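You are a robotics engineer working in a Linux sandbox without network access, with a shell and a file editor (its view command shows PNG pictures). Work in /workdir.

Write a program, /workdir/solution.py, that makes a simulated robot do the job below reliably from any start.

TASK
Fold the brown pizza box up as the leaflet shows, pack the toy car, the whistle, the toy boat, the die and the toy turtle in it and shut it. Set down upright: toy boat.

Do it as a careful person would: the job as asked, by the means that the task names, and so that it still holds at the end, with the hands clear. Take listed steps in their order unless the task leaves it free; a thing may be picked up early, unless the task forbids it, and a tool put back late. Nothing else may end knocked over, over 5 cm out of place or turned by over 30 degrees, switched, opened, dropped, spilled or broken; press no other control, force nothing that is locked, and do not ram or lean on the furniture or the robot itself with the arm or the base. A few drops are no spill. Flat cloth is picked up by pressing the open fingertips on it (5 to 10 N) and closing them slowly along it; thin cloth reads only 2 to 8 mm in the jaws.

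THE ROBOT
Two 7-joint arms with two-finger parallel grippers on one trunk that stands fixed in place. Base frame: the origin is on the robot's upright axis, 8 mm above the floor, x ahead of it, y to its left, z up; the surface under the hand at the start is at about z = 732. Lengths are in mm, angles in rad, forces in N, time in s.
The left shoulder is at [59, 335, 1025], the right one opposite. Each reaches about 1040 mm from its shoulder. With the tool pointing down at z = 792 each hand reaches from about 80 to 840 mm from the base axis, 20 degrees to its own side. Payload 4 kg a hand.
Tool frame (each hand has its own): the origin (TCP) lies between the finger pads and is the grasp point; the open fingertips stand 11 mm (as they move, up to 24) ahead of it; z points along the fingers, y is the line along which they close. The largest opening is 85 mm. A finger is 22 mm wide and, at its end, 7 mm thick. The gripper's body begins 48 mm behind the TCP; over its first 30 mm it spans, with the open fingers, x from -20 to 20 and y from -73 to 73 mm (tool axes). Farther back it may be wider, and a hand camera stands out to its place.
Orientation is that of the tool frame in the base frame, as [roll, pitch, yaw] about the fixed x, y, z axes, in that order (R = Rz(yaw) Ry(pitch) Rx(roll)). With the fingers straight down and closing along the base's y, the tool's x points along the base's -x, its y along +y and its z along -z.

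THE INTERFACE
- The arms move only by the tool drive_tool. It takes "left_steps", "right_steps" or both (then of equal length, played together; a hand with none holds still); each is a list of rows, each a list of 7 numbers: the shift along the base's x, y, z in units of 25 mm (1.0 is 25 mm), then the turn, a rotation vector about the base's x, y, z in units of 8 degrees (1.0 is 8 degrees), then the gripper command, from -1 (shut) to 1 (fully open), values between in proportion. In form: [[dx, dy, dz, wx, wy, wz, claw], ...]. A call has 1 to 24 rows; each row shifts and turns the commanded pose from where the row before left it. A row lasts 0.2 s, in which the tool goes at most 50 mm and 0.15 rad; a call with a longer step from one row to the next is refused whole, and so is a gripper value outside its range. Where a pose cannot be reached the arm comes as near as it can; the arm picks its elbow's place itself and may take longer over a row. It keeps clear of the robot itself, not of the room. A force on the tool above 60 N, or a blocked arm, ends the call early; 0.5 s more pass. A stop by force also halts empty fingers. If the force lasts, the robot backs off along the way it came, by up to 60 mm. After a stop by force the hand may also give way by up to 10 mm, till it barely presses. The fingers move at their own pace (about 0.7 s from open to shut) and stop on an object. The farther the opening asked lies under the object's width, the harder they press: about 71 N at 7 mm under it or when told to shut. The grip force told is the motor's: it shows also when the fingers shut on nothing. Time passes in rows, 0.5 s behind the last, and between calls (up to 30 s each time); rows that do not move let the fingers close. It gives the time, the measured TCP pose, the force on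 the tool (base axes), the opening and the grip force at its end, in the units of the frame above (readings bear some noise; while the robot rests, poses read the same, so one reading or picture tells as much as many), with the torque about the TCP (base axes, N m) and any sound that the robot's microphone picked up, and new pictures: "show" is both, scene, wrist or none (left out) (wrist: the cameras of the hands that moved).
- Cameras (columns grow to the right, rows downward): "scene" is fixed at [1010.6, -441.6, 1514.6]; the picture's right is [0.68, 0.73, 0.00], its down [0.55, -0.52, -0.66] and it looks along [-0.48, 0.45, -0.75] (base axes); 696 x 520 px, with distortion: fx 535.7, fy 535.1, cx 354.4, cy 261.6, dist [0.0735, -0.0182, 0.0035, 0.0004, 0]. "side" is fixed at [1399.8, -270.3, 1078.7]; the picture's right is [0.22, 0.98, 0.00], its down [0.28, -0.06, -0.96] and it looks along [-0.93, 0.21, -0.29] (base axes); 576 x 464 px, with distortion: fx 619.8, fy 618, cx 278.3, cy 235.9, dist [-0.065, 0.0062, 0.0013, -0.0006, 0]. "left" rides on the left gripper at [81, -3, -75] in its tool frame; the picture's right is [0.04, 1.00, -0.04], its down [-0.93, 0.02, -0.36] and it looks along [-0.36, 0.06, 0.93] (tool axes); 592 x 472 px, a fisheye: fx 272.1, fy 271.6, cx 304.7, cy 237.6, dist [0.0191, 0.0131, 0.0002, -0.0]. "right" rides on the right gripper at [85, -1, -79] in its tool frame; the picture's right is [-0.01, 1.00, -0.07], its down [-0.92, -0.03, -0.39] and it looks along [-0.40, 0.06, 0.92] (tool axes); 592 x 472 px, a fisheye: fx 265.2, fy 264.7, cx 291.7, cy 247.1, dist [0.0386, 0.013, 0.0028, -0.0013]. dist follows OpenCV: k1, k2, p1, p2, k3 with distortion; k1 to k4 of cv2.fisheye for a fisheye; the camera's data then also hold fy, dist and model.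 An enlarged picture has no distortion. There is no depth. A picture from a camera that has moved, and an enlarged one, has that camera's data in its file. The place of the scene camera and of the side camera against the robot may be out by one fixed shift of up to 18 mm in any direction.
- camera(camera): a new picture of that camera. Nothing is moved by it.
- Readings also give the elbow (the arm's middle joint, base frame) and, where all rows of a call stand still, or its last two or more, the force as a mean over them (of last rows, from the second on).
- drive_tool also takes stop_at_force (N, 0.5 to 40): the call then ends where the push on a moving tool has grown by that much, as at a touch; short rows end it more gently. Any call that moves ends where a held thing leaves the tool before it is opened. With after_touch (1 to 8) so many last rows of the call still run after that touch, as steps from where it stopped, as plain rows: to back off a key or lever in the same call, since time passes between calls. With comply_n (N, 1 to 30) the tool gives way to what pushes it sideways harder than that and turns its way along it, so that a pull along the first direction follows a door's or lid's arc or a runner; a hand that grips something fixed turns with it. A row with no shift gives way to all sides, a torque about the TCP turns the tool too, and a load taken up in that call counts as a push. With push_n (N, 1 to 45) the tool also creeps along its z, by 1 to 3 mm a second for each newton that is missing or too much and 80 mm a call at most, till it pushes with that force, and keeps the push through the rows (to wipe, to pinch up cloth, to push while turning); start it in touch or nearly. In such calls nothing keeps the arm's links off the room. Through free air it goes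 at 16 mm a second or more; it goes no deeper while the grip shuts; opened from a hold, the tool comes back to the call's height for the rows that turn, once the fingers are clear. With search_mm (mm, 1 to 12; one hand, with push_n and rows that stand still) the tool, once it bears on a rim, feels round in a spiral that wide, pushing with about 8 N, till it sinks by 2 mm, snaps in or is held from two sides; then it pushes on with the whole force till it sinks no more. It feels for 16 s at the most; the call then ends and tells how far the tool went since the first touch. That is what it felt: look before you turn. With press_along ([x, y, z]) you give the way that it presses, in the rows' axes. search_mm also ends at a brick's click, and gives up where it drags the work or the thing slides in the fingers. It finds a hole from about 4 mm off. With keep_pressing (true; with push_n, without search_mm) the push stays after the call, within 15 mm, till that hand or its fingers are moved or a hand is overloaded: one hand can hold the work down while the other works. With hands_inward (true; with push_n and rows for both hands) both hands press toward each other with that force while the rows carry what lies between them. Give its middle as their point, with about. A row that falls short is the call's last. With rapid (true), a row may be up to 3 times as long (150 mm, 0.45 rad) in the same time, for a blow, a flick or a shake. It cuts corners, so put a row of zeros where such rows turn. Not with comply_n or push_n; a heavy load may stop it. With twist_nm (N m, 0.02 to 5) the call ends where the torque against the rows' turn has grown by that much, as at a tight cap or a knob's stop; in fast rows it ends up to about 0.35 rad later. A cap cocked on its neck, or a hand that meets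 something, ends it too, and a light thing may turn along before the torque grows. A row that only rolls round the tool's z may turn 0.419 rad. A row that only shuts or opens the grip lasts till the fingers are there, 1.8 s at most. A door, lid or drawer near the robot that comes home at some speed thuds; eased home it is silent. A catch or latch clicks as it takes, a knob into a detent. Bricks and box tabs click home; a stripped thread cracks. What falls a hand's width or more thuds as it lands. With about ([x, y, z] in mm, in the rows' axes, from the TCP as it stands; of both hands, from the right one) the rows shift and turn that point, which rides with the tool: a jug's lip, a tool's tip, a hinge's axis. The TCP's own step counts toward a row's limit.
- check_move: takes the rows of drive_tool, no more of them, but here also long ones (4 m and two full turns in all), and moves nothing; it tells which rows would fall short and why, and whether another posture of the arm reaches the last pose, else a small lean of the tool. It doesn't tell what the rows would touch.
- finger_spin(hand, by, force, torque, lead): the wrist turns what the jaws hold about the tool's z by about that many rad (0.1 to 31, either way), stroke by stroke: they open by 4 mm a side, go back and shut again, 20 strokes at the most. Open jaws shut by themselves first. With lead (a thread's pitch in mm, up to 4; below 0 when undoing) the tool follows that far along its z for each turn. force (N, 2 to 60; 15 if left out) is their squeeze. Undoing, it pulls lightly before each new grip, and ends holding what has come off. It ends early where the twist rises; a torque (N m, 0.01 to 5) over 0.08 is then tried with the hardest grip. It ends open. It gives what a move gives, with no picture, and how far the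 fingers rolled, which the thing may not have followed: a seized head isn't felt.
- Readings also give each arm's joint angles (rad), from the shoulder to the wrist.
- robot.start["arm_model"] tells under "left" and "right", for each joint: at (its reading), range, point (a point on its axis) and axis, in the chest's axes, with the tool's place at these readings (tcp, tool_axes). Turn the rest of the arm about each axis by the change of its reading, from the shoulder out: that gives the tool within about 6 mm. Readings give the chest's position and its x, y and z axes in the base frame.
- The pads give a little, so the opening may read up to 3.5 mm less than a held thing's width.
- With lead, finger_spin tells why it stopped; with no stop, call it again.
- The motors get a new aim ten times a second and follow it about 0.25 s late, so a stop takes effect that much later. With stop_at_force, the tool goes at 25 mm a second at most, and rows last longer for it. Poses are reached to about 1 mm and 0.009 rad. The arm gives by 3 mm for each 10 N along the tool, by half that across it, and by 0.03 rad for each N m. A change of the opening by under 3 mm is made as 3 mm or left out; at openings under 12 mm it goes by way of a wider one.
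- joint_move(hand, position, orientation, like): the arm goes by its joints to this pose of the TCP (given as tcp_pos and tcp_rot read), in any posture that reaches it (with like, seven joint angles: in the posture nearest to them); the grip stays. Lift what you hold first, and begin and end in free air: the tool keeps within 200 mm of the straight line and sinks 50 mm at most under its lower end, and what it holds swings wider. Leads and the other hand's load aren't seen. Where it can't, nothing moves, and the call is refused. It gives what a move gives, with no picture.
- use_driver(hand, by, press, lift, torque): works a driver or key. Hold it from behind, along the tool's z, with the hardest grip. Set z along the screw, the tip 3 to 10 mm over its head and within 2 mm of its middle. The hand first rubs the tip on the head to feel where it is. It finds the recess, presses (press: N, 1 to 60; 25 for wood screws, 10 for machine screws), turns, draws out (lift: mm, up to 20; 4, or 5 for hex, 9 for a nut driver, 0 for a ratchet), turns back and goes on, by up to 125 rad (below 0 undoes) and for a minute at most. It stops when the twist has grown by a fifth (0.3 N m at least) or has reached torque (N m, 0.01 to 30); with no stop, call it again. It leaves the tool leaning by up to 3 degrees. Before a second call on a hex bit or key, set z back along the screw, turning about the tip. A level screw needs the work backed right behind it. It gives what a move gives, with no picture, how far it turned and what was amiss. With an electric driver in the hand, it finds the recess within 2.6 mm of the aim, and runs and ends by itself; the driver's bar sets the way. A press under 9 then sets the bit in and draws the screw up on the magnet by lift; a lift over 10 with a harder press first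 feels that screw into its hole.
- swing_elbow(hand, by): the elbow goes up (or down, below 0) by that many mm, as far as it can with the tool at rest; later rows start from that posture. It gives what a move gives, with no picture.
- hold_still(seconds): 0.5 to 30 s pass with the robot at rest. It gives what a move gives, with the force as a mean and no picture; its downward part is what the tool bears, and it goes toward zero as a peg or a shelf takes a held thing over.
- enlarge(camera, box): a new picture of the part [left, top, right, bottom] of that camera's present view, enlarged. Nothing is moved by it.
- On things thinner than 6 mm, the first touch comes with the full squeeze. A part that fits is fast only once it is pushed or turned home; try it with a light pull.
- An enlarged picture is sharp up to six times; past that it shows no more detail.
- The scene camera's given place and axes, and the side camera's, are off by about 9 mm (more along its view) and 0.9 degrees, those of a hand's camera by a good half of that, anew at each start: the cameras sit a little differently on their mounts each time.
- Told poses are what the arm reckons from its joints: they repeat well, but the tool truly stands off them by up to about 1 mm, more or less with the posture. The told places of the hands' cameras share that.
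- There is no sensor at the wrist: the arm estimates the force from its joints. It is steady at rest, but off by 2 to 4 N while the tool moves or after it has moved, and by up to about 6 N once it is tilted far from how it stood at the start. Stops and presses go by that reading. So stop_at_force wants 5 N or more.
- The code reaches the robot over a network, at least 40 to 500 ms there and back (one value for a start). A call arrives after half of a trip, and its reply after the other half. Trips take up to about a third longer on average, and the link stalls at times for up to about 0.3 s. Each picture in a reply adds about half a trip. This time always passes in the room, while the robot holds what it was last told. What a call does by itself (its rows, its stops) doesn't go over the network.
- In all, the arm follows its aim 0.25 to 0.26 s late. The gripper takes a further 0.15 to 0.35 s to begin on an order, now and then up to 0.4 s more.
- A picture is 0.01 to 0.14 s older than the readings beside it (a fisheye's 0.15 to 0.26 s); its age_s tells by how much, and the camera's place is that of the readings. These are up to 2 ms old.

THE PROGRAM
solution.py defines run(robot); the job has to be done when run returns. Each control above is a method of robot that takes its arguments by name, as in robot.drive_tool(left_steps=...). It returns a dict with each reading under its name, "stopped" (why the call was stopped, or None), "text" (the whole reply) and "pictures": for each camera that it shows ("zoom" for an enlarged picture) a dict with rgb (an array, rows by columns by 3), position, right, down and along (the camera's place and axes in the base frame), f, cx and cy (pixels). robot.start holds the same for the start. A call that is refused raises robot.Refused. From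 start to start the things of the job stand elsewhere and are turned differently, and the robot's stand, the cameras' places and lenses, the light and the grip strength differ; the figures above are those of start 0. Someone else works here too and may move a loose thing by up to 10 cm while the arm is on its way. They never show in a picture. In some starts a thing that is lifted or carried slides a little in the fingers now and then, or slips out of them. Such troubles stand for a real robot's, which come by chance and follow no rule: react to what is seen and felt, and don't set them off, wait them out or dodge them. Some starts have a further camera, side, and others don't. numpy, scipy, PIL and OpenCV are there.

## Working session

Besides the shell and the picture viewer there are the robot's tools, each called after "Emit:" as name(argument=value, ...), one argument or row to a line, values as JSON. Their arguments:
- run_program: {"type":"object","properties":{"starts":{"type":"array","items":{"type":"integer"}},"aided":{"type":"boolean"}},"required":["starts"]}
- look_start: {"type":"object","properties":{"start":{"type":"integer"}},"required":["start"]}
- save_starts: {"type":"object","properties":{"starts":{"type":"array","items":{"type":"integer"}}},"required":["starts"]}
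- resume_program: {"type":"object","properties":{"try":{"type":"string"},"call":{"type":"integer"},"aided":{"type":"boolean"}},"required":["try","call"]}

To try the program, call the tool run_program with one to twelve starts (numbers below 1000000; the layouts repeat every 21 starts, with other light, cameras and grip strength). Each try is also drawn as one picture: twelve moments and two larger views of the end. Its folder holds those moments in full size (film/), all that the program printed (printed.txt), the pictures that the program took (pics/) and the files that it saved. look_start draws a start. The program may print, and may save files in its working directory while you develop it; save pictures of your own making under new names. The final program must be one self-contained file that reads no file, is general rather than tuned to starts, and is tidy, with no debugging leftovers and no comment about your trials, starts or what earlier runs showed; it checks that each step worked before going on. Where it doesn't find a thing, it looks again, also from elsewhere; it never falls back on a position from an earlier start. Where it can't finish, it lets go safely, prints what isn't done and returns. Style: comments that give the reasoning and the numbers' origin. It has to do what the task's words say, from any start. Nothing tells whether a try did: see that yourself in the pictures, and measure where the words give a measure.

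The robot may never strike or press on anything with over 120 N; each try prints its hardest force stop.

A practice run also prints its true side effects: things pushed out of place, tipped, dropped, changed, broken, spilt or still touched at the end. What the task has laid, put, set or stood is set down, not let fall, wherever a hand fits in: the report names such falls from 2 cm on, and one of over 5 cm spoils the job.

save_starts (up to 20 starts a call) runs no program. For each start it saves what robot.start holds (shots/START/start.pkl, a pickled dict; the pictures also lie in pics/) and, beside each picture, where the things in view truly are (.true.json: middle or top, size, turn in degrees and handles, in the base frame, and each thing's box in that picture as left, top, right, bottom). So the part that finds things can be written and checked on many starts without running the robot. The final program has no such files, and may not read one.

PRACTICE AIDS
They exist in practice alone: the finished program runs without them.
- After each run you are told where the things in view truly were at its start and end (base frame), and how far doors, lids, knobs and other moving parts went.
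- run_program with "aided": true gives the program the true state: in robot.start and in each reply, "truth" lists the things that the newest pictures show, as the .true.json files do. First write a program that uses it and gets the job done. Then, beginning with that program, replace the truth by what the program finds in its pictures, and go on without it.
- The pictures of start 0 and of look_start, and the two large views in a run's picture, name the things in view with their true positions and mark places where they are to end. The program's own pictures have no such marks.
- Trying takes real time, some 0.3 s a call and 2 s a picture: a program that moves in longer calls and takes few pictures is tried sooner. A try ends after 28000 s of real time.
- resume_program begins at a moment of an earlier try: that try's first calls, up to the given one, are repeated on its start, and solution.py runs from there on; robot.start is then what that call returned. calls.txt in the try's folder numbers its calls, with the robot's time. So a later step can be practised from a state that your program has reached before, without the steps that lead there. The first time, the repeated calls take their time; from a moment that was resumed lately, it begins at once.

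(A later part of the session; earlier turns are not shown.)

View /workdir/runs/073_start4213/film.png

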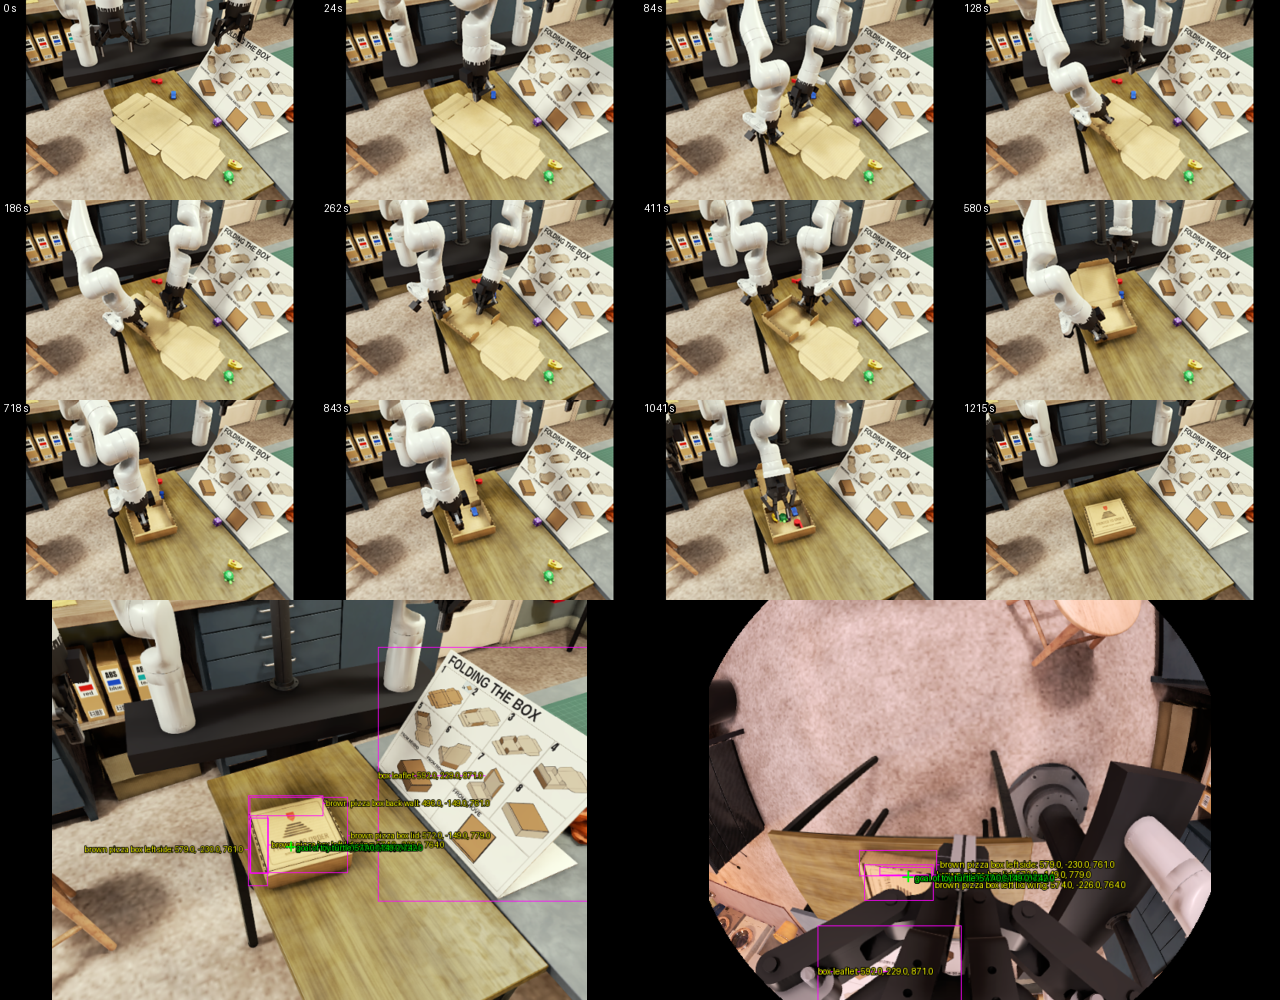

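View /workdir/runs/073_start4202/film.png

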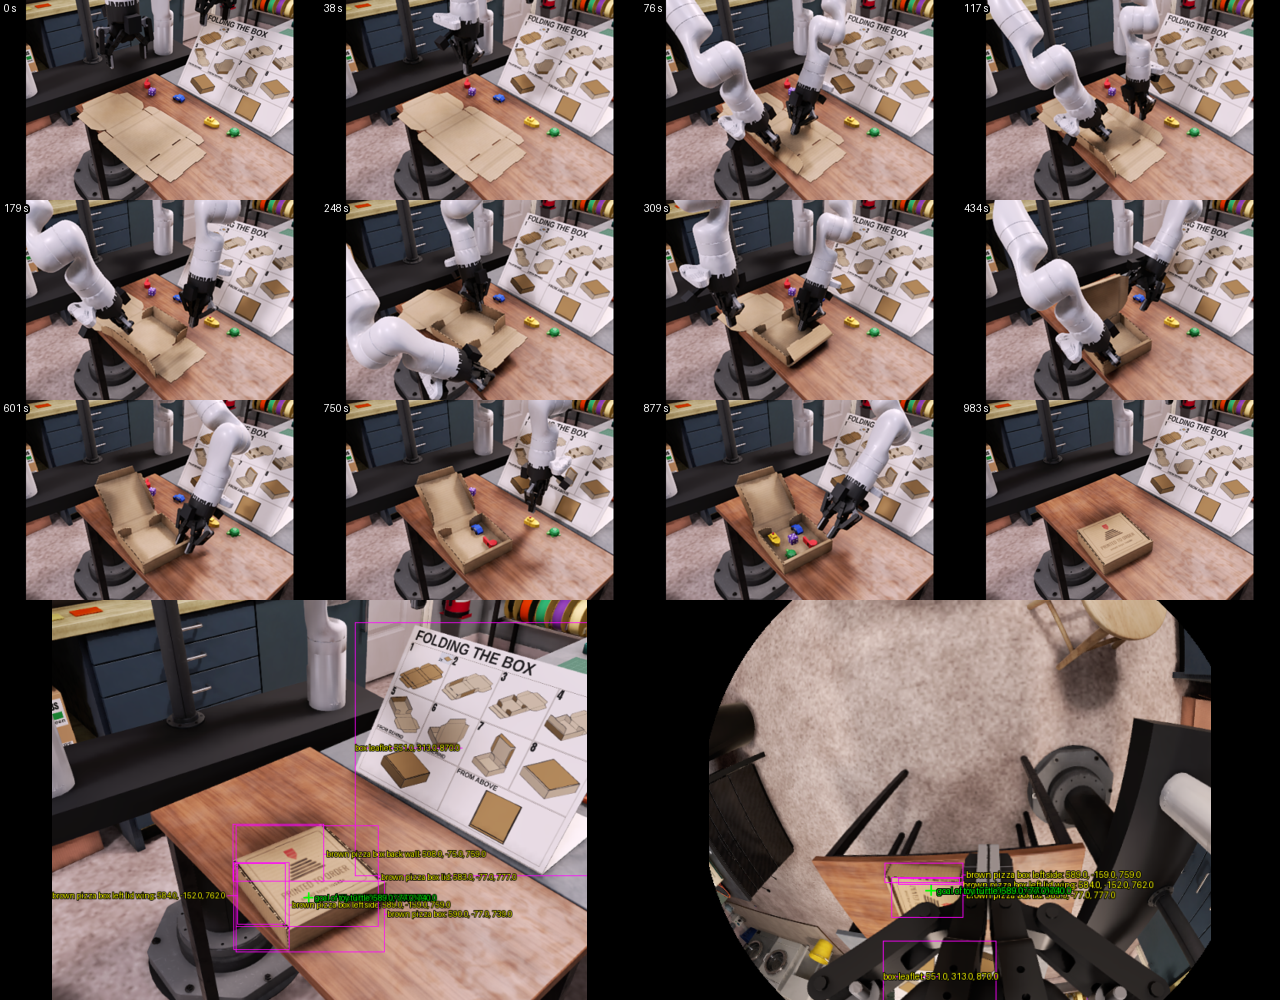

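```bash
cd /workdir && grep -n "def roll_front" -A110 solution.py
```

```text
1538:    def roll_front(self):
1539-        """Raise the front wall, roll the inner wall over the ears and press its tabs home.
1540-
1541-        The left hand holds its side and tips the blank up on the lid's end, so that the right
1542-        fingers, leaned to make a ramp, get under the front panel. They push it upright and its
1543-        upper half over; then they open astride the wall and pinch the two layers together. The
1544-        pinch is low, as the tabs jam on the base if the inner wall is pushed near its top.
1545-        """
1546-        arms, hand = self.arms, 'right'
1547-        if self.again:
1548-            self.square_side(hand)
1549-        tipped = self.hold_side('left', 30, lambda grip: [
1550-            self.carried(grip, self.box.origin, self.box.yaw, -pitch, 308) for pitch in np.arange(0, 8, 1.5)])
1551-        self.eyes.look({('side', self.own_side('left')[0]): 90})
1552-        box, (side, out) = self.box, self.own_side(hand)
1553-
1554-        def on_inner(fold, reach=26):
1555-            """y and z of a point on the inner wall's face. Three quarters of its fold are at
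1556-            the rim's first crease, till that is square."""
1557-            (rim_c, rim_s), (c, s) = cos_sin(min(90, 0.75 * fold)), cos_sin(fold)
1558-            return vec(-HALF + RIM * rim_s + reach * s - 1.5 * c, 1.5 + WALL + RIM * rim_c + reach * c + 1.5 * s)
1559-
1560-        def finger_at(y, z, opening=0, lean=0):
1561-            """The pose with the inner finger's tip there."""
1562-            c, s = cos_sin(lean)
1563-            return (box(side * 44, y - c * opening / 2, z + s * opening / 2),
1564-                    leaned(leaned(upright(out), out, 7), box.y, lean), opening)
1565-
1566-        rolling = [on_inner(fold, np.interp(fold, (105, 150), (26, 31))) for fold in range(105, 151, 5)]
1567-        together = ([finger_at(y, z, y + 83.5, -6 * (i < 2)) for i, (y, z) in enumerate(rolling)]
1568-                    + [finger_at(opening - 83, 8, opening) for opening in (28, 24, 20, 16, 12)])
1569-        shut = finger_at(FRONT, 8)
1570-        twist = [(shut[0], turn(Z, 38 * side) @ shut[1], 0), shut]
1571-
1572-        def from_flat(skew):
1573-            way = towards(out, self.near(), skew)
1574-            lean = 6 * (skew > 20 and self.near() @ box.y > 0)
1575-
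1576-            def ramp(x, y, z):
1577-                return box(side * x, y, z) - self.near() * 20 * cos_sin(skew)[1], leaned(upright(way), way, 45), 0
1578-
1579-            lifting = [ramp(66, -HALF - 9 - 75 * c, max(12, 72 * s - 25.5))
1580-                       for c, s in map(cos_sin, range(38, 87, 8))]
1581-            astride = ([finger_at(*on_inner(100), opening, 12) for opening in range(0, 45, 4)]
1582-                       + [finger_at(*on_inner(100), 44, less) for less in (6, 0, -6)])
1583-            return [[ramp(115, -155, 70), ramp(105, -155, 12)],
1584-                    [ramp(66, -155, 12)],
1585-                    lifting + [ramp(66, -98, 74), finger_at(*on_inner(0) - (11, 2), 0, lean)],
1586-                    [finger_at(*on_inner(fold) - (7.5, 2), 0, lean) for fold in (20, 40, 60)]
1587-                    + [finger_at(*on_inner(80), 0, 6)] + astride,
1588-                    together + twist]
1589-
1590-        def from_half_rolled(lean):
1591-            """Creases that have been folded once are too soft to pull the wall upright. So the
1592-            fingers come open and askew, the outer one 15 mm lower, and that one pushes the wall."""
1593-            axes = leaned(leaned(upright(towards(out, box.y, 35)), out, 25), box.y, lean)
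1594-            way = [(box(side * 44, y, z), axes, 64) for y, z in ((-145, 100), (-145, 41), (-80, 41), (-64, 35))]
1595-            return [way[:2], way[2:], together + twist]
1596-
1597-        if box.folds['inner']:
1598-            down, over, _ = self.start(hand, from_half_rolled, (0, 6, -6))
1599-            arms.follow(hand, down[1:], step=15)
1600-        else:
1601-            down, under, up, over, _ = self.start(hand, from_flat, (0, 15, -15, 24, -25))
1602-            arms.follow(hand, down[1:])
1603-            arms.follow('left', tipped[1:], carrying=True)
1604-            arms.follow(hand, under, step=10)
1605-            arms.follow('left', tipped[-2::-1], carrying=True)
1606-            arms.follow(hand, up, step=10)
1607-            self.eyes.look({'front': 88})
1608-            if self.box.folds['front'] < 60:
1609-                raise Failed('the front wall has not come up')
1610-        arms.clicks = 0
1611-        self.box.folds.update(rim=45, inner=42)
1612-        arms.follow(hand, over, step=5)
1613-        arms.follow(hand, together + [shut], step=4)
1614-        if arms.grip(hand, 0) > 11:
1615-            arms.follow(hand, twist)   # a weak grip stalls; twisted, the pads wedge the layers together
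1616-        self.pinch(hand, 7, 12, 'both layers of the front wall')
1617-        self.draw_back(hand, 30)
1618-        arms.follow(hand, [finger_at(FRONT, 78), finger_at(FRONT, 52)])
1619-        # The tabs click at some 20 N on the wall's top. Aimed 22 mm under it, the hand presses with
1620-        # twice that, which seats them fully and makes the rim square.
1621-        arms.follow(hand, [finger_at(FRONT, 45 - 22)], step=4)
1622-        arms.follow(hand, [finger_at(FRONT, 95)], step=12)
1623-        self.let_go('left')
1624-
1625-    def front_stands(self):
1626-        """Tabs that have not clicked home let the wall spring back to half its angles."""
1627-        if self.arms.clicks < 2:
1628-            self.eyes.look({'front': 50})
1629-            if abs(self.box.folds['front'] - 90) > 6 or not self.again:
1630-                return False
1631-        folds = self.box.folds
1632-        self.box.folds = folds | LOCKED
1633-        self.eyes.look({'front': 90})
1634-        stands = abs(self.box.folds['front'] - 90) <= 10
1635-        self.box.folds = folds | (LOCKED if stands else {'front': 50})
1636-        return stands
1637-
1638-    def fold_front(self):
1639-        self.repeat(self.front_stands, self.roll_front)
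1640-
1641-    # --- Back wall, flap and wings ------------------------------------------------------
1642-
1643-    def lid_is_flat(self):
1644-        """Once it has been raised upright, it rests at about 40 degrees."""
1645-        return self.box.folds['back'] < 27
1646-
1647-    def along_lid(self, rise):
1648-        return towards(self.box.y, Z, rise)
```

```bash
cd /workdir && cat dev/debug.py && cat mk.sh tidy.sh lg.sh && cat dev/ed.py
```

```text
# ======================= DEV ONLY =======================
import builtins, sys, pickle, traceback, time
np.set_printoptions(precision=1, suppress=True, linewidth=200)
def log(*a):
    with open('log.txt','a') as f: builtins.print(*a,file=f)
TRUE={'front wall':'front','wall top':'rim','inner wall':'inner','back wall':'back','lid':'lid','lid flap':'flap'}
for _w,_s in (('right',1),('left',-1)):
    for _n in ('side','front ear','back ear','lid wing'): TRUE[_w+' '+_n]=(_n.replace('lid ',''),_s)
def short(k): return k[:2] if isinstance(k,str) else ''.join(w[0] for w in k[0].split())+'+-'[k[1]<0]
def truth(r):
    t=r.get('truth') or []
    if isinstance(t,dict): t=t['things']
    return {x['name'].replace('brown pizza box ',''):x for x in t}
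def angles(r):
    T=truth(r); b=T.get('brown pizza box')
    return (f"box{[round(v) for v in b['centre']]} {b['yaw']:.0f} t{b['tilt']} " if b else '')+' '.join(f"{short(k)}={T[n]['now']:.0f}" for n,k in TRUE.items() if n in T and abs(T[n]['now'])>0.6)
def caller():
    f=sys._getframe(2)
    names=[]
    while f:
        if isinstance(f.f_locals.get('self'),Job) and f.f_code.co_name!='fold' and not f.f_code.co_name.startswith(('start','<','repeat','approach','done')): names.append(f.f_code.co_name)
        f=f.f_back
    return '<'.join(names[:2])
_take=Arms.take
def take(s,reply):
    _take(s,reply)
    extra=[l for l in reply['text'].split('\n') if l and not l.startswith(('left_','right_','chest','clock','left joints','right joints','truth','stops so far','hardest press'))]
    if extra: log('   !',' | '.join(extra)[:260])
Arms.take=take
_play=Arms.play
def play(s,hand,rows,*a,**k):
    try: return _play(s,hand,rows,*a,**k)
    finally:
        B=JOB.eyes.box
        if B is not None: log(f"  [{s.robot.n}] {caller()}",hand[0],B.local(s.tip(hand)),'err',(s.tip(hand)-s.pose(hand)[0])@B.axes,'F',s.force(hand)@B.axes,'oF',(s.force(OTHER[hand])@B.axes).round(),'g',s.opening(hand),s.joints(hand) if s.robot.fake else angles(s.reading))
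        if any(n in caller() for n in SNAP): zoom(JOB.eyes)
Arms.play=play
_prepare=Arms.prepare
def parts(s,hand,q,rows,things):
    ch=s.chains[hand]; oth=s.balls(OTHER[hand]); W={}
    def put(n,v,i):
        if v<W.get(n,(20,))[0]: W[n]=(round(v),i)
    for i,(p,R,g) in enumerate(rows):
        if q is None:
            re_=np.linalg.norm(p-WRIST*R[:,2]-ch.shoulder); b=p+HAND_BALLS[:,:3]@R.T
            put('far',735-re_,i); put('near',re_-243,i); d=s.leaflet.distance(b)-HAND_BALLS[:,3]; put('leaf%d'%d.argmin(),d.min(),i)
            if things: put('fing',2.5*things.distance(p+finger_points(g)@R.T).min(),i); d=things.distance(b)-HAND_BALLS[:,3]; d[:2]=99; put('ball%d'%d.argmin(),2.5*d.min(),i)
        else:
            q,m=ch.step(q,p,R); b=ch.balls(q); j=np.minimum(q-ch.limits[:,0],ch.limits[:,1]-q).argmin()+1; put('j%d'%j,m,i)
            if m<-30: break
            d=np.linalg.norm(b[:,None]-oth,axis=2)-RADII-RADII[:,None]; put('oth%d/%d'%np.unravel_index(d.argmin(),d.shape),d.min(),i)
            d=s.leaflet.distance(b)-RADII; put('leaf%d'%d.argmin(),d.min(),i); put('elb',(b[-1,2]-1050)/4,i)
    return min([v[0] for v in W.values()]+[20]),' '.join(f'{n}={v[0]}@{v[1]}' for n,v in sorted(W.items(),key=lambda x:x[1])[:3])+f' /{len(rows)}'
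def why(s,hand,routes,things,touching=True,carrying=False):
    ch=s.chains[hand]; q=s.joints(hand); sw=[[]]+list(filter(None,(ch.swing(q,j) for j in (0,.4,-.4,.8,-.8)))); out=[]
    for i,legs in enumerate(routes):
        first,*rest=itertools.chain(*legs); work=rows_along(first,[first]+rest,60 if touching else 15,.25); m,t=parts(s,hand,None,work,None if touching else things)
        if m<-20: out.append((m,f'why {i} work {t}')); continue
        best=(-999,'')
        for rows,_,_ in s.travels(hand,first,things,carrying):
            m2,t2=parts(s,hand,None,rows,things); m3,t3=max(parts(s,hand,([q]+w)[-1],rows+work,None) for w in sw)
            out.append((min(m,m2,m3)-(100 if 'j7=-' in t3 else 0)+m3/1000,f'why {i} work {t} travel {t2} arm {t3}'))
    for m,t in sorted(out,reverse=True)[:2]: log('      ',t)
def prepare(s,hand,routes,*a,**k):
    t=time.process_time(); routes,copy=itertools.tee(routes)
    try: r=_prepare(s,hand,routes,*a,**k)
    except Failed as e:
        log('   plan FAILED',caller(),hand,e)
        if 'clear way' in str(e): why(s,hand,list(copy),*a,**k)
        raise
    log('   plan',caller(),hand,'score %.0f rank %d rows %d swing %d'%s.score,'cpu %.1f'%(time.process_time()-t)); return r
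Arms.prepare=prepare
class Counted:
    def __init__(s,r): s.r=r; s.n=0; s.start=r.start; s.Refused=r.Refused; s.fake=type(r).__name__=='Fake'
    def __getattr__(s,name):
        f=getattr(s.r,name)
        def g(**k): s.n+=1; return f(**k)
        return g
def zoom(E): return E.close_up(E.box(0,60,30),290)
def trace(e): return ' > '.join(f'{f.name}:{f.lineno}' for f in traceback.extract_tb(e.__traceback__) if f.name not in('prepare','start','play','repeat'))
SEED=0; FIRST=0; SEEN={}; PICS={}
_picture=Eyes.picture
def picture(s,camera,reply=None):
    reply=reply or s.robot.camera(camera=camera); SEEN.update(truth(reply)); p=dict(*reply['pictures'].values()); p['png']=cv2.imencode('.png',p.pop('rgb'))[1]; PICS[camera]=p
    return _picture(s,camera,reply)
Eyes.picture=picture
def watched(name,tag,report):
    f=getattr(Eyes,name)
    def g(s,*a):
        SEEN.clear(); PICS.clear(); before=s.box and dict(origin=s.box.origin.copy(),yaw=s.box.yaw,folds=dict(s.box.folds),toys={n:(t.foot,t.yaw,t.roll) for n,t in s.toys.items()},mounts=dict(s.mounts),foot=s.leaflet_foot); r='FAILED'; t=time.process_time()
        try: r=f(s,*a); return r
        finally:
            if PICS: pickle.dump(dict(tag=tag,args=[list(x) if x is TOYS else x for x in a],pics=PICS,truth=SEEN,reading={k:v for k,v in s.arms.reading.items() if k not in('pictures','truth')},**(before or {})),open(f'look{s.robot.n:03d}.pkl','wb'))
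            log(tag.upper(),s.robot.n,'%.0fs'%s.arms.reading['clock'],'cpu%.0f'%(time.process_time()-t),report(s,r,*a) if s.box else '', r if isinstance(r,str) else '')
            if s.calibrated: save_state()
    setattr(Eyes,name,g)
def box_report(s,r,expect=()):
    B=s.box; o=f"{B.origin} {wrapped(B.yaw):.1f} ag{np.round(np.array(getattr(s,'scores',0))*100)}"; b=SEEN.get('brown pizza box'); T={k:SEEN[n]['now'] for n,k in TRUE.items() if n in SEEN}
    if b: o+=f" err{(B.origin-b['centre'])[:2]} {wrapped(B.yaw-b['yaw']):.1f}"
    if isinstance(expect,(dict,tuple)): o+=''.join(f" {short(k)}={B.folds[k]:.0f}"+(f"/{T[k]:.0f}" if k in T else '') for k in PANELS if k in expect or k=='back' and B.folds[k])
    return o
def toy_report(s,r,names=TOYS):
    o=''
    for n in names:
        if n in s.toys:
            t=s.toys[n]; o+=f" {n[-4:]}{t.foot[:2].round()} {t.yaw:.0f}"+(f" r{t.roll}" if t.roll else ""); m=90 if n=='die' else 180
            if n in SEEN: o+=f" err{(t.foot-SEEN[n]['centre'])[:2].round()} {(t.yaw-SEEN[n]['yaw']+m/2)%m-m/2:.0f} t{SEEN[n]['tilt']}"
    return o+(f' s{s.scores:.2f}' if np.ndim(s.scores)==0 else '')+(f' MISSING {r}' if r else '')
for _n,_t,_r in (('first_look','first',box_report),('keep_view','view',box_report),('calibrate','cal',lambda s,r,*a:box_report(s,r,0)+toy_report(s,0)),('look','look',box_report),('find_toys','toys',toy_report)): watched(_n,_t,_r)
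class TrueEyes(Eyes):
    """for the kinematic stand-in only"""
    def first_look(s):
        globals()['funnel_on_top']=lambda *a:True
        T=truth(s.robot.start); b=T['brown pizza box']; s.box=Box([*b['centre'][:2],b['foot_top_z'][0]],b['yaw'])
        key=min(LAYOUTS,key=lambda k:np.hypot(k[0]-b['centre'][0],k[1]-b['centre'][1])); L=dict(LAYOUTS[key]); L.update(T)
        l=L['box leaflet']; s.leaflet_foot=vec(*l['centre'][:2],s.box.origin[2])-98.5*turn(Z,l['yaw'])[:,1]; s.leaflet=leaflet_block(s.leaflet_foot,l['yaw'])
        for n in TOYS: s.toys[n]=Toy(n,vec(*L[n]['centre'][:2],s.box.origin[2]),L[n]['yaw'])
        s.arms.leaflet=Blocks([s.leaflet])
        if SEED:
            g=np.random.default_rng(SEED)
            if SEED>=1000:
                dy=np.clip(s.box.origin[1]+g.uniform(-40,40),-185,40)-s.box.origin[1]
                s.box=Box(vec(np.clip(s.box.origin[0]+g.uniform(-40,40),490,650),s.box.origin[1]+dy,s.box.origin[2]),np.sign(s.box.yaw)*np.clip(abs(s.box.yaw)+g.uniform(-20,20),55,137))
                s.leaflet_foot=s.leaflet_foot+dy*Y; s.leaflet=leaflet_block(s.leaflet_foot,l['yaw']); s.arms.leaflet=Blocks([s.leaflet])
                for t in s.toys.values(): t.foot=t.foot+dy*Y
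                log('BOX',s.box.origin,s.box.yaw,s.leaflet_foot)
            B=Blocks(s.box.blocks()+[s.leaflet])
            for n in TOYS:
                for _ in range(200):
                    f=s.toys[n].foot+g.uniform(0,100)*towards(X,Y,g.uniform(0,360))
                    if B.distance(f[None])[0]>30 and 290<f[0]<940 and f[1]<s.leaflet_foot[1]-10 and min(np.linalg.norm(f-t.foot) for m,t in s.toys.items() if m!=n)>55: s.toys[n]=Toy(n,f,g.uniform(0,360),90*(n=='toy boat' and 500<=SEED<1000)); break
            log('TOYS',{n:(t.foot[:2],round(t.yaw)) for n,t in s.toys.items()})
    def keep_view(s,hand): pass
    def check_leaflet(s): pass
    def calibrate(s,table=None): s.calibrated=bool(table)
    def look(s,expect={}): s.box.folds.update(expect)
    def find_toys(s,names): return [n for n in names if n not in s.toys or s.box.folds["lid"]]
    def pictures(s,*a): pass
def save_state():
    E=JOB.eyes; d={k:v for k,v in vars(E).items() if k not in('robot','arms','box','toys','views','last','overview')}; W=E.overview['scene']
    pickle.dump(dict(eyes=d,scene=({k:v for k,v in W.data.items() if k!='rgb'},W.robot.shape),box=(E.box.origin,E.box.yaw,E.box.folds),toys={n:(t.foot,t.yaw,t.roll) for n,t in E.toys.items()},told=JOB.arms.told,model=MODEL,holds=JOB.holds,place=JOB.place and JOB.place.origin,clicks=JOB.arms.clicks),open(f'state{JOB.arms.robot.n:03d}.pkl','wb'))
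SNAP=()
_init=Job.__init__
def init(s,robot):
    global JOB; JOB=s; _init(s,robot)
Job.__init__=init
def resumed(robot):
    st=pickle.loads(STATE); robot.start['arm_model']=st['model']; robot.n=STATE_N
    global MODEL; MODEL=st['model']
    J=Job(robot); vars(J.eyes).update(st['eyes']); J.eyes.box=Box(*st['box']); J.eyes.toys={n:Toy(n,*v) for n,v in st['toys'].items()}
    J.eyes.overview['scene']=Picture('scene',dict(st['scene'][0],rgb=np.zeros((*st['scene'][1],3),np.uint8)),J.arms,J.eyes.mounts); J.holds=st['holds']; J.arms.clicks=st['clicks']
    if st['place'] is not None: J.place=Box(st['place'],90)
    J.arms.told=st['told']; J.arms.leaflet=Blocks([J.eyes.leaflet]); return J
main=_run=run
def go_on(J,first):
    global FIRST,Job; FIRST=first; cls=Job; cls.__new__=lambda *a:J; cls.__init__=lambda *a:None; _run(J.arms.robot)
def run(robot):
    global MODEL; MODEL=robot.start.get('arm_model'); robot=Counted(robot)
    try: main(robot)
    except Failed as e:
        if robot.fake: raise
        log('STUCK',e,' > '.join(f'{f.name}:{f.lineno}' for f in traceback.extract_tb(e.__traceback__))); zoom(JOB.eyes)
def stepwise():
    _f=Arms.follow
    def follow(s,hand,way,step=40,**how):
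        r=False
        for p in way: r=_f(s,hand,[p],step,**how)
        return r
    Arms.follow=follow
#!/bin/bash
# mk.sh [-]: dev build = src + debug + main (stdin text with '-').  env: EYES=true uses the truth; STATE=runs/x/stateNNN.pkl embeds a resume state
[ "$1" = "-" ] && cat > dev/main.py
cat dev/src/*.py dev/debug.py dev/layouts_const.py > solution.py
[ "$EYES" = true ] && echo "Eyes=TrueEyes" >> solution.py
[ -n "$STATE" ] && python3 -c "import sys;f=sys.argv[1];print('STATE=',open(f,'rb').read());print('STATE_N=',int(f[-7:-4]))" $STATE >> solution.py
cat dev/main.py >> solution.py
#!/bin/bash
# tidy.sh: final build = src without the #DEV lines
cd /workdir; cat dev/src/*.py | grep -v '#DEV' | python3 -c "
import sys,re
s=sys.stdin.read()
s=re.sub(r'\n{4,}','\n\n\n',s)
s=re.sub(r'\n+(# -{20})',r'\n\n\n\1',s)
open('solution.py','w').write(s.rstrip('\n')+'\n')"
python3 -c "import solution" && rm -rf __pycache__; wc solution.py
#!/bin/bash
# lg.sh run [from] [to]: the log between two call numbers, shortened
awk -v a=${2:-0} -v b=${3:-99999} '{ if (match($0,/^  \[[0-9]+\]/)) n=substr($0,4,RLENGTH-4)+0; else if ($0 ~ /^[A-Z]+ [0-9]+ /) n=$2+0; if (n>=a && n<=b) print }' runs/$1*/log.txt | grep -v "   plan [a-z]" | sed -E -e 's/ (s|fe|be)[+-]=(8[89]|9[01])//g' -e 's/ +/ /g' -e 's/\[ /[/g' -e 's/oF \[[^]]*\] //' | cut -c1-${W:-200}
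"""tiny helper: sub(file, old, new); func(file, name, newtext) replaces a def (any indent)"""
import re
def P(f): return f if f.startswith('/') else '/workdir/dev/'+({'a':'src/a_head.py','b':'src/b_box.py','c':'src/c_arms.py','d':'src/d_eyes.py','e':'src/e_job.py'}.get(f,f))
def sub(f,old,new,n=1):
    s=open(P(f)).read(); assert s.count(old)==n,(s.count(old),old); open(P(f),'w').write(s.replace(old,new))
def func(f,name,new):
    s=open(P(f)).read(); m=list(re.finditer(r'^( *)def '+name+r'\(.*\n(?:(?:\1 .*)?\n)*',s,re.M)); assert len(m)==1,(name,len(m)); m=m[0]
    tail=len(m.group(0))-len(m.group(0).rstrip('\n'))
    open(P(f),'w').write(s[:m.start()]+(new.strip('\n')+'\n'*tail if new.strip() else '')+s[m.end():])
```

```bash
cd /workdir && sed -n 1290,1540p solution.py
```

```text
            self.hover('right', self.box(-way * side * 55, 20, 190) + way * 40 * self.near(), [way * out])
            eyes.keep_view('right')
        eyes.calibrate()
        self.hover('right', self.box(0, 0, 26), [out])
        if not arms.shift('right', -44 * Z, 4, stop_at_force=6):
            raise Failed('the table is not where the pictures show it')
        table = arms.tip('right')[2] - CARD
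        self.draw_back('right')
        self.stand_aside('right')
        self.hover('left', self.box(-side * 50, 0, 190) + 50 * self.near(), [-out])
        eyes.keep_view('left')
        eyes.calibrate(table)

    def look_down(self, x=0):
        self.park('left')
        self.hover('right', self.box.origin + (x, 45, 230), [-Y, X])

    def missing(self, names):
        """Look for toys, if need be also from above the box and beyond its ends. Gives those that
        do not show."""
        missing = self.eyes.find_toys(names)
        for x in (0, 150, -150):
            if missing:
                self.look_down(x)
                missing = self.eyes.find_toys(missing)
        for name in missing:
            self.eyes.toys.pop(name, None)
        return missing

    def find_toy(self, name):
        if self.missing([name]):
            raise Failed(f'the {name} is not to be seen')

    def find_work(self):
        self.repeat(lambda: self.eyes.calibrated, self.survey)
        for name in TOYS:
            if name not in self.eyes.toys:
                self.find_toy(name)

    # --- Sides and ears -----------------------------------------------------------------

    def press_base(self, hand, how):
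        """Pin the base to the table with the shut fingers, leaning out of the other hand's way.

        The arm is a spring of about 1.7 N/mm, so the depth asked for sets the force: 31 N near
        the middle against the push on a side's edge, 16 N farther out for the ears. Pressed down,
        the arm also pushes away from the robot, by a quarter of that.
        """
        if self.holds.get(hand, [None])[0] == how:
            return
        for either in HANDS:
            self.let_go(either)
        self.stand_aside(OTHER[hand])
        x, depth = {'firm press': (15, 18), 'light press': (45, 8)}[how]

        def route(lean):
            box, (side, out) = self.box, self.own_side(hand)
            axes = leaned(leaned(upright(out), out, 25), self.near(), lean)
            return [[(box(side * x, 0, z), axes, 0) for z in (70, 12)],
                    [(box(side * x, 0, 6 - depth) - X * depth / 4, axes, 0)]]

        down, press = self.approach(self.start, hand, route, (0, 10, 20))
        self.arms.follow(hand, down[1:])
        self.holds[hand] = how, shifted(down[1], -5 * Z)
        self.arms.follow(hand, [shifted(down[1], -5 * Z)] + press, step=6)
        if self.arms.force(hand)[2] < depth / 2:
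            raise Failed(f'the {hand} hand does not bear on the base')
        was = self.box
        self.eyes.look()
        if was.shift_to(self.box) > 20:
            raise Failed('the box has moved')

    def hold_side(self, hand, y, then):
        """Take hold of a standing side, with the camera away from the front wall. The function
        then makes the box's further way from the pose of that hold; this way is returned."""
        for either in HANDS:
            self.let_go(either)
        self.stand_aside(OTHER[hand])

        def route(lean):
            box, (side, _) = self.box, self.own_side(hand)
            grip = box(side * HALF, y, 14), leaned(upright(box.y), box.y, lean), 36
            return [[shifted(grip, 56 * Z + 2 * side * box.x)], [grip], then(grip)]

        leans = (10, 18, 0, -8) if self.box.y[0] < 0 else (0, -8, -16)
        _, down, way = self.approach(self.start, hand, route, leans)
        self.arms.follow(hand, down, step=15)
        self.pinch(hand, 1, 6, 'the side')
        self.holds[hand] = 'side', down[0]
        return way

    def carried(self, pose, origin, yaw, pitch=0, pivot=0):
        """The pose of a hand that holds the box, once it has taken the box to that place and
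        raised the lid's end by the pitch, about the line y = pivot."""
        goal = Box(origin, yaw)
        tip, axes = goal(*self.box.local(pose[0])), goal.axes @ self.box.axes.T @ pose[1]
        tilt, middle = turn(goal.x, pitch), goal(0, pivot, 0)
        return middle + tilt @ (tip - middle), tilt @ axes, 0

    def places_beside(self, hand, box):
        """Where along a flat side the upright hand reaches, with no toy under its fingers and its
        camera clear of the leaflet."""
        side, _ = self.own_side(hand)
        toys = Blocks([self.eyes.leaflet] + [toy.block() for toy in self.eyes.toys.values()])
        places = []
        for y in (0, 20, -20, 40, -40):
            fingers = np.array([box(side * (SIDE_EDGE + x), y + along, 5)
                                for x in (5, 16, 27, 34) for along in (-28, -14, 0, 14, 28)])
            wrist, camera = box(side * (SIDE_EDGE + 5), y, 333), box(side * (SIDE_EDGE + 105), y, 105)
            if (toys.distance(fingers).min() > 5 and toys.distance(camera[None]) > 40
                    and np.linalg.norm(wrist - self.arms.chains[hand].shoulder) < 715):
                places.append(y)
        return places

    def make_room(self):
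        """Slide the blank by its right side, if a toy lies too close to the left one or the far
        ears are a long reach. It goes no farther right than where that side lay, and so stays on
        the table."""
        box = self.box
        toys = np.array([toy.foot for toy in self.eyes.toys.values()])
        room = np.minimum(32, Blocks(box.blocks()).distance(toys) - 1)

        # Where the wrists will be for the ears and the front wall, and how far they reach with ease.
        wrists = [('left', 110, 110, 345, 760), ('left', 110, -110, 345, 760), ('right', 110, 110, 345, 700),
                  ('right', 110, -110, 345, 700), ('right', 335, -85, 250, 715)]
        # Where the left camera will be for the ears; its middle is best 48 or more from the leaflet.
        cameras = [(self.own_side('left')[0] * 217, y, 108) for y in (105, -105)]

        def slid(move, part=1):
            return Box(box.origin + move * (part, part, 0), box.yaw + move[2] * part, box.folds)

        def cost(move):
            reaches = [np.linalg.norm(slid(move)(self.own_side(hand)[0] * x, y, z) - self.arms.chains[hand].shoulder)
                       - easy for hand, x, y, z, easy in wrists]
            tight = 48 - self.arms.leaflet.distance(np.array([slid(move)(*camera) for camera in cameras]))
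            return 3 * np.maximum(0, [*reaches, *tight]).sum() + np.linalg.norm(move * (1, 2, 2)) + 30 * move.any()

        moves = itertools.product(range(-100, 26, 25), (0, -12, -24, -36), range(-32, 33, 8))
        for move in sorted(map(np.array, moves), key=cost):
            way = [slid(move, part) for part in (0.2, 0.4, 0.6, 0.8, 1)]
            if all(self.places_beside('left', there) for there in way[-2:]) and all(
                    (Blocks(there.blocks()).distance(toys) > room).all() for there in way):
                break
        else:
            raise Failed('there is no room beside the left side')
        if move.any():
            slide = self.hold_side('right', 0, lambda grip: [self.carried(grip, at.origin, at.yaw) for at in way])
            self.arms.follow('right', slide, step=12, carrying=True)
            self.eyes.box = way[-1]
            self.let_go('right')

    def fold_side(self, hand, top):
        """Raise a flat side from the table and bend it over to the top angle.

        No finger fits under card that lies flat. So the narrow faces of both open fingers are
        pressed on its cut edge, 15 mm deep (about 18 N) or on a second go 18, and one of them rises
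        with the edge by friction. 7 mm up the other one takes over, with its tip well below the edge.
        """
        self.eyes.find_toys(TOYS)
        if hand == 'left':
            self.make_room()
        self.press_base(OTHER[hand], 'firm press')
        box, (side, out), gap = self.box, self.own_side(hand), 40
        top += 6 * (box.folds['side', side] > 60)   # it has sprung back too far once
        deep = -18 if self.again else -15

        def route(y):
            def on_edge(x_first, z_first, x_second, z_second):
                apart = (x_first - x_second) * out + (z_first - z_second) * Z
                across = unit(apart + np.sqrt((gap + 4) ** 2 - apart @ apart) * upright(out)[:, 1])
                camera = unit(np.cross(Z, across))
                middle = box(side * (SIDE_EDGE + (x_first + x_second) / 2), y, (z_first + z_second) / 2)
                return middle + FINGER * camera, np.stack([camera, across, np.cross(camera, across)], 1), gap

            def on_face(fold, opening=gap):
                c, s = cos_sin(fold)
                axes = leaned(upright(out), out, np.clip((fold - 60) / 3, 0, 20))
                touch = box(side * (HALF + 28 * c + 1.5 * s), y, 1.5 + 28 * s - 1.5 * c)
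                return touch + FINGER * axes[:, 0], axes, opening

            back = [on_face(fold, gap + 6) for fold in (top, 120, 90)]
            return [[on_edge(7, 55, 11, 55), on_edge(7, 8, 11, 8)],
                    [on_edge(7, -2, 11, -2), on_edge(deep, -2, deep + 6, -2)],
                    [on_edge(deep, 7, deep + 6, 0), on_edge(deep, 7, deep, 0), on_edge(deep + 6, 7, deep, 0)],
                    [on_edge(deep + 4, 13, deep - 2, 13), on_edge(deep - 5, 18, deep - 5, 18)],
                    [on_face(fold) for fold in np.linspace(75, top, 8)],
                    back + [shifted(back[-1], 25 * out + z * Z) for z in (12, 45)]]

        down, press, pry, under, over, away = self.start(hand, route, self.places_beside(hand, box))
        for way, step in ((down[1:], 40), (press, 4), (pry, 2), (under, 3), (over, 6)):
            self.arms.follow(hand, way, step)
        self.arms.wait(10)   # a crease that is held bent springs back some 12 degrees less
        self.arms.follow(hand, away, step=15)

    def fold_ear(self, hand, end, top):
        """Sweep an ear round its crease with the shut fingers, 36 mm out from it."""
        self.press_base(OTHER[hand], 'light press')
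        box, (side, out) = self.box, self.own_side(hand)
        name = ('back ear' if end > 0 else 'front ear'), side
        top += 6 * (box.folds[name] > 60)
        up, inward = towards(out, Z, 82), towards(Z, -out, 82)

        def route(camera, lean):
            axes = leaned(leaned(upright(towards(out, self.near(), camera)), out, 10), unit(self.near() + out), lean)

            def on_ear(fold):
                along, face = towards(end * box.y, inward, fold), towards(-inward, end * box.y, fold)
                finger = abs(face @ axes[:, :2]) @ (FINGER, 7.5) + max(0, 25 * face @ axes[:, 2])
                return box(side * HALF, end * EAR, 1.5) + 14 * up + 36 * along + (1.5 + finger) * face, axes, 0

            first = on_ear(min(-30, box.folds[name] - 14))
            return [[shifted(first, 55 * up)],
                    [first] + [on_ear(fold) for fold in np.linspace(0, top, 12)],
                    [on_ear(fold) for fold in (130, 105, 80, 55)] + [shifted(on_ear(55), 55 * up)]]

        _, sweep, away = self.start(hand, route, (0, -55, 55, -90), (0, 8, 16, 24))
        self.arms.follow(hand, sweep, step=20)
        self.arms.wait(3 if end > 0 else 1)
        self.arms.follow(hand, away, step=30)

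    def square_side(self, hand):
        """Folding its ears pulls a side open by some degrees; a push to square takes that back."""
        self.press_base(OTHER[hand], 'light press')
        box, (side, out) = self.box, self.own_side(hand)

        def route(lean):
            axes = leaned(upright(out), self.near(), lean)
            return [[(box(side * x, -50, z), axes, 0)
                     for x, z in ((115, 70), (115, 25), (92, 25), (115, 25), (115, 70))]]

        way, = self.start(hand, route, (0, 10, 20))
        self.arms.follow(hand, way[1:], step=20)

    def fold_sides(self):
        for hand, top in (('right', 161), ('left', 157)):
            self.fold(('side', self.own_side(hand)[0]), 85, 78, self.fold_side, hand, top)

    def fold_ears(self):
        """A back ear under some 80 degrees would prop the back wall open."""
        for hand in HANDS:
            side, _ = self.own_side(hand)
            self.box.folds['side', side] -= 5
            self.fold(('back ear', side), 89, 80, self.fold_ear, hand, 1, 160)
            self.fold(('front ear', side), 83, 72, self.fold_ear, hand, -1, 155)
        self.fold(('side', side), 86, 80, self.square_side, 'right')

    # --- The front wall -----------------------------------------------------------------

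    def roll_front(self):
        """Raise the front wall, roll the inner wall over the ears and press its tabs home.
```

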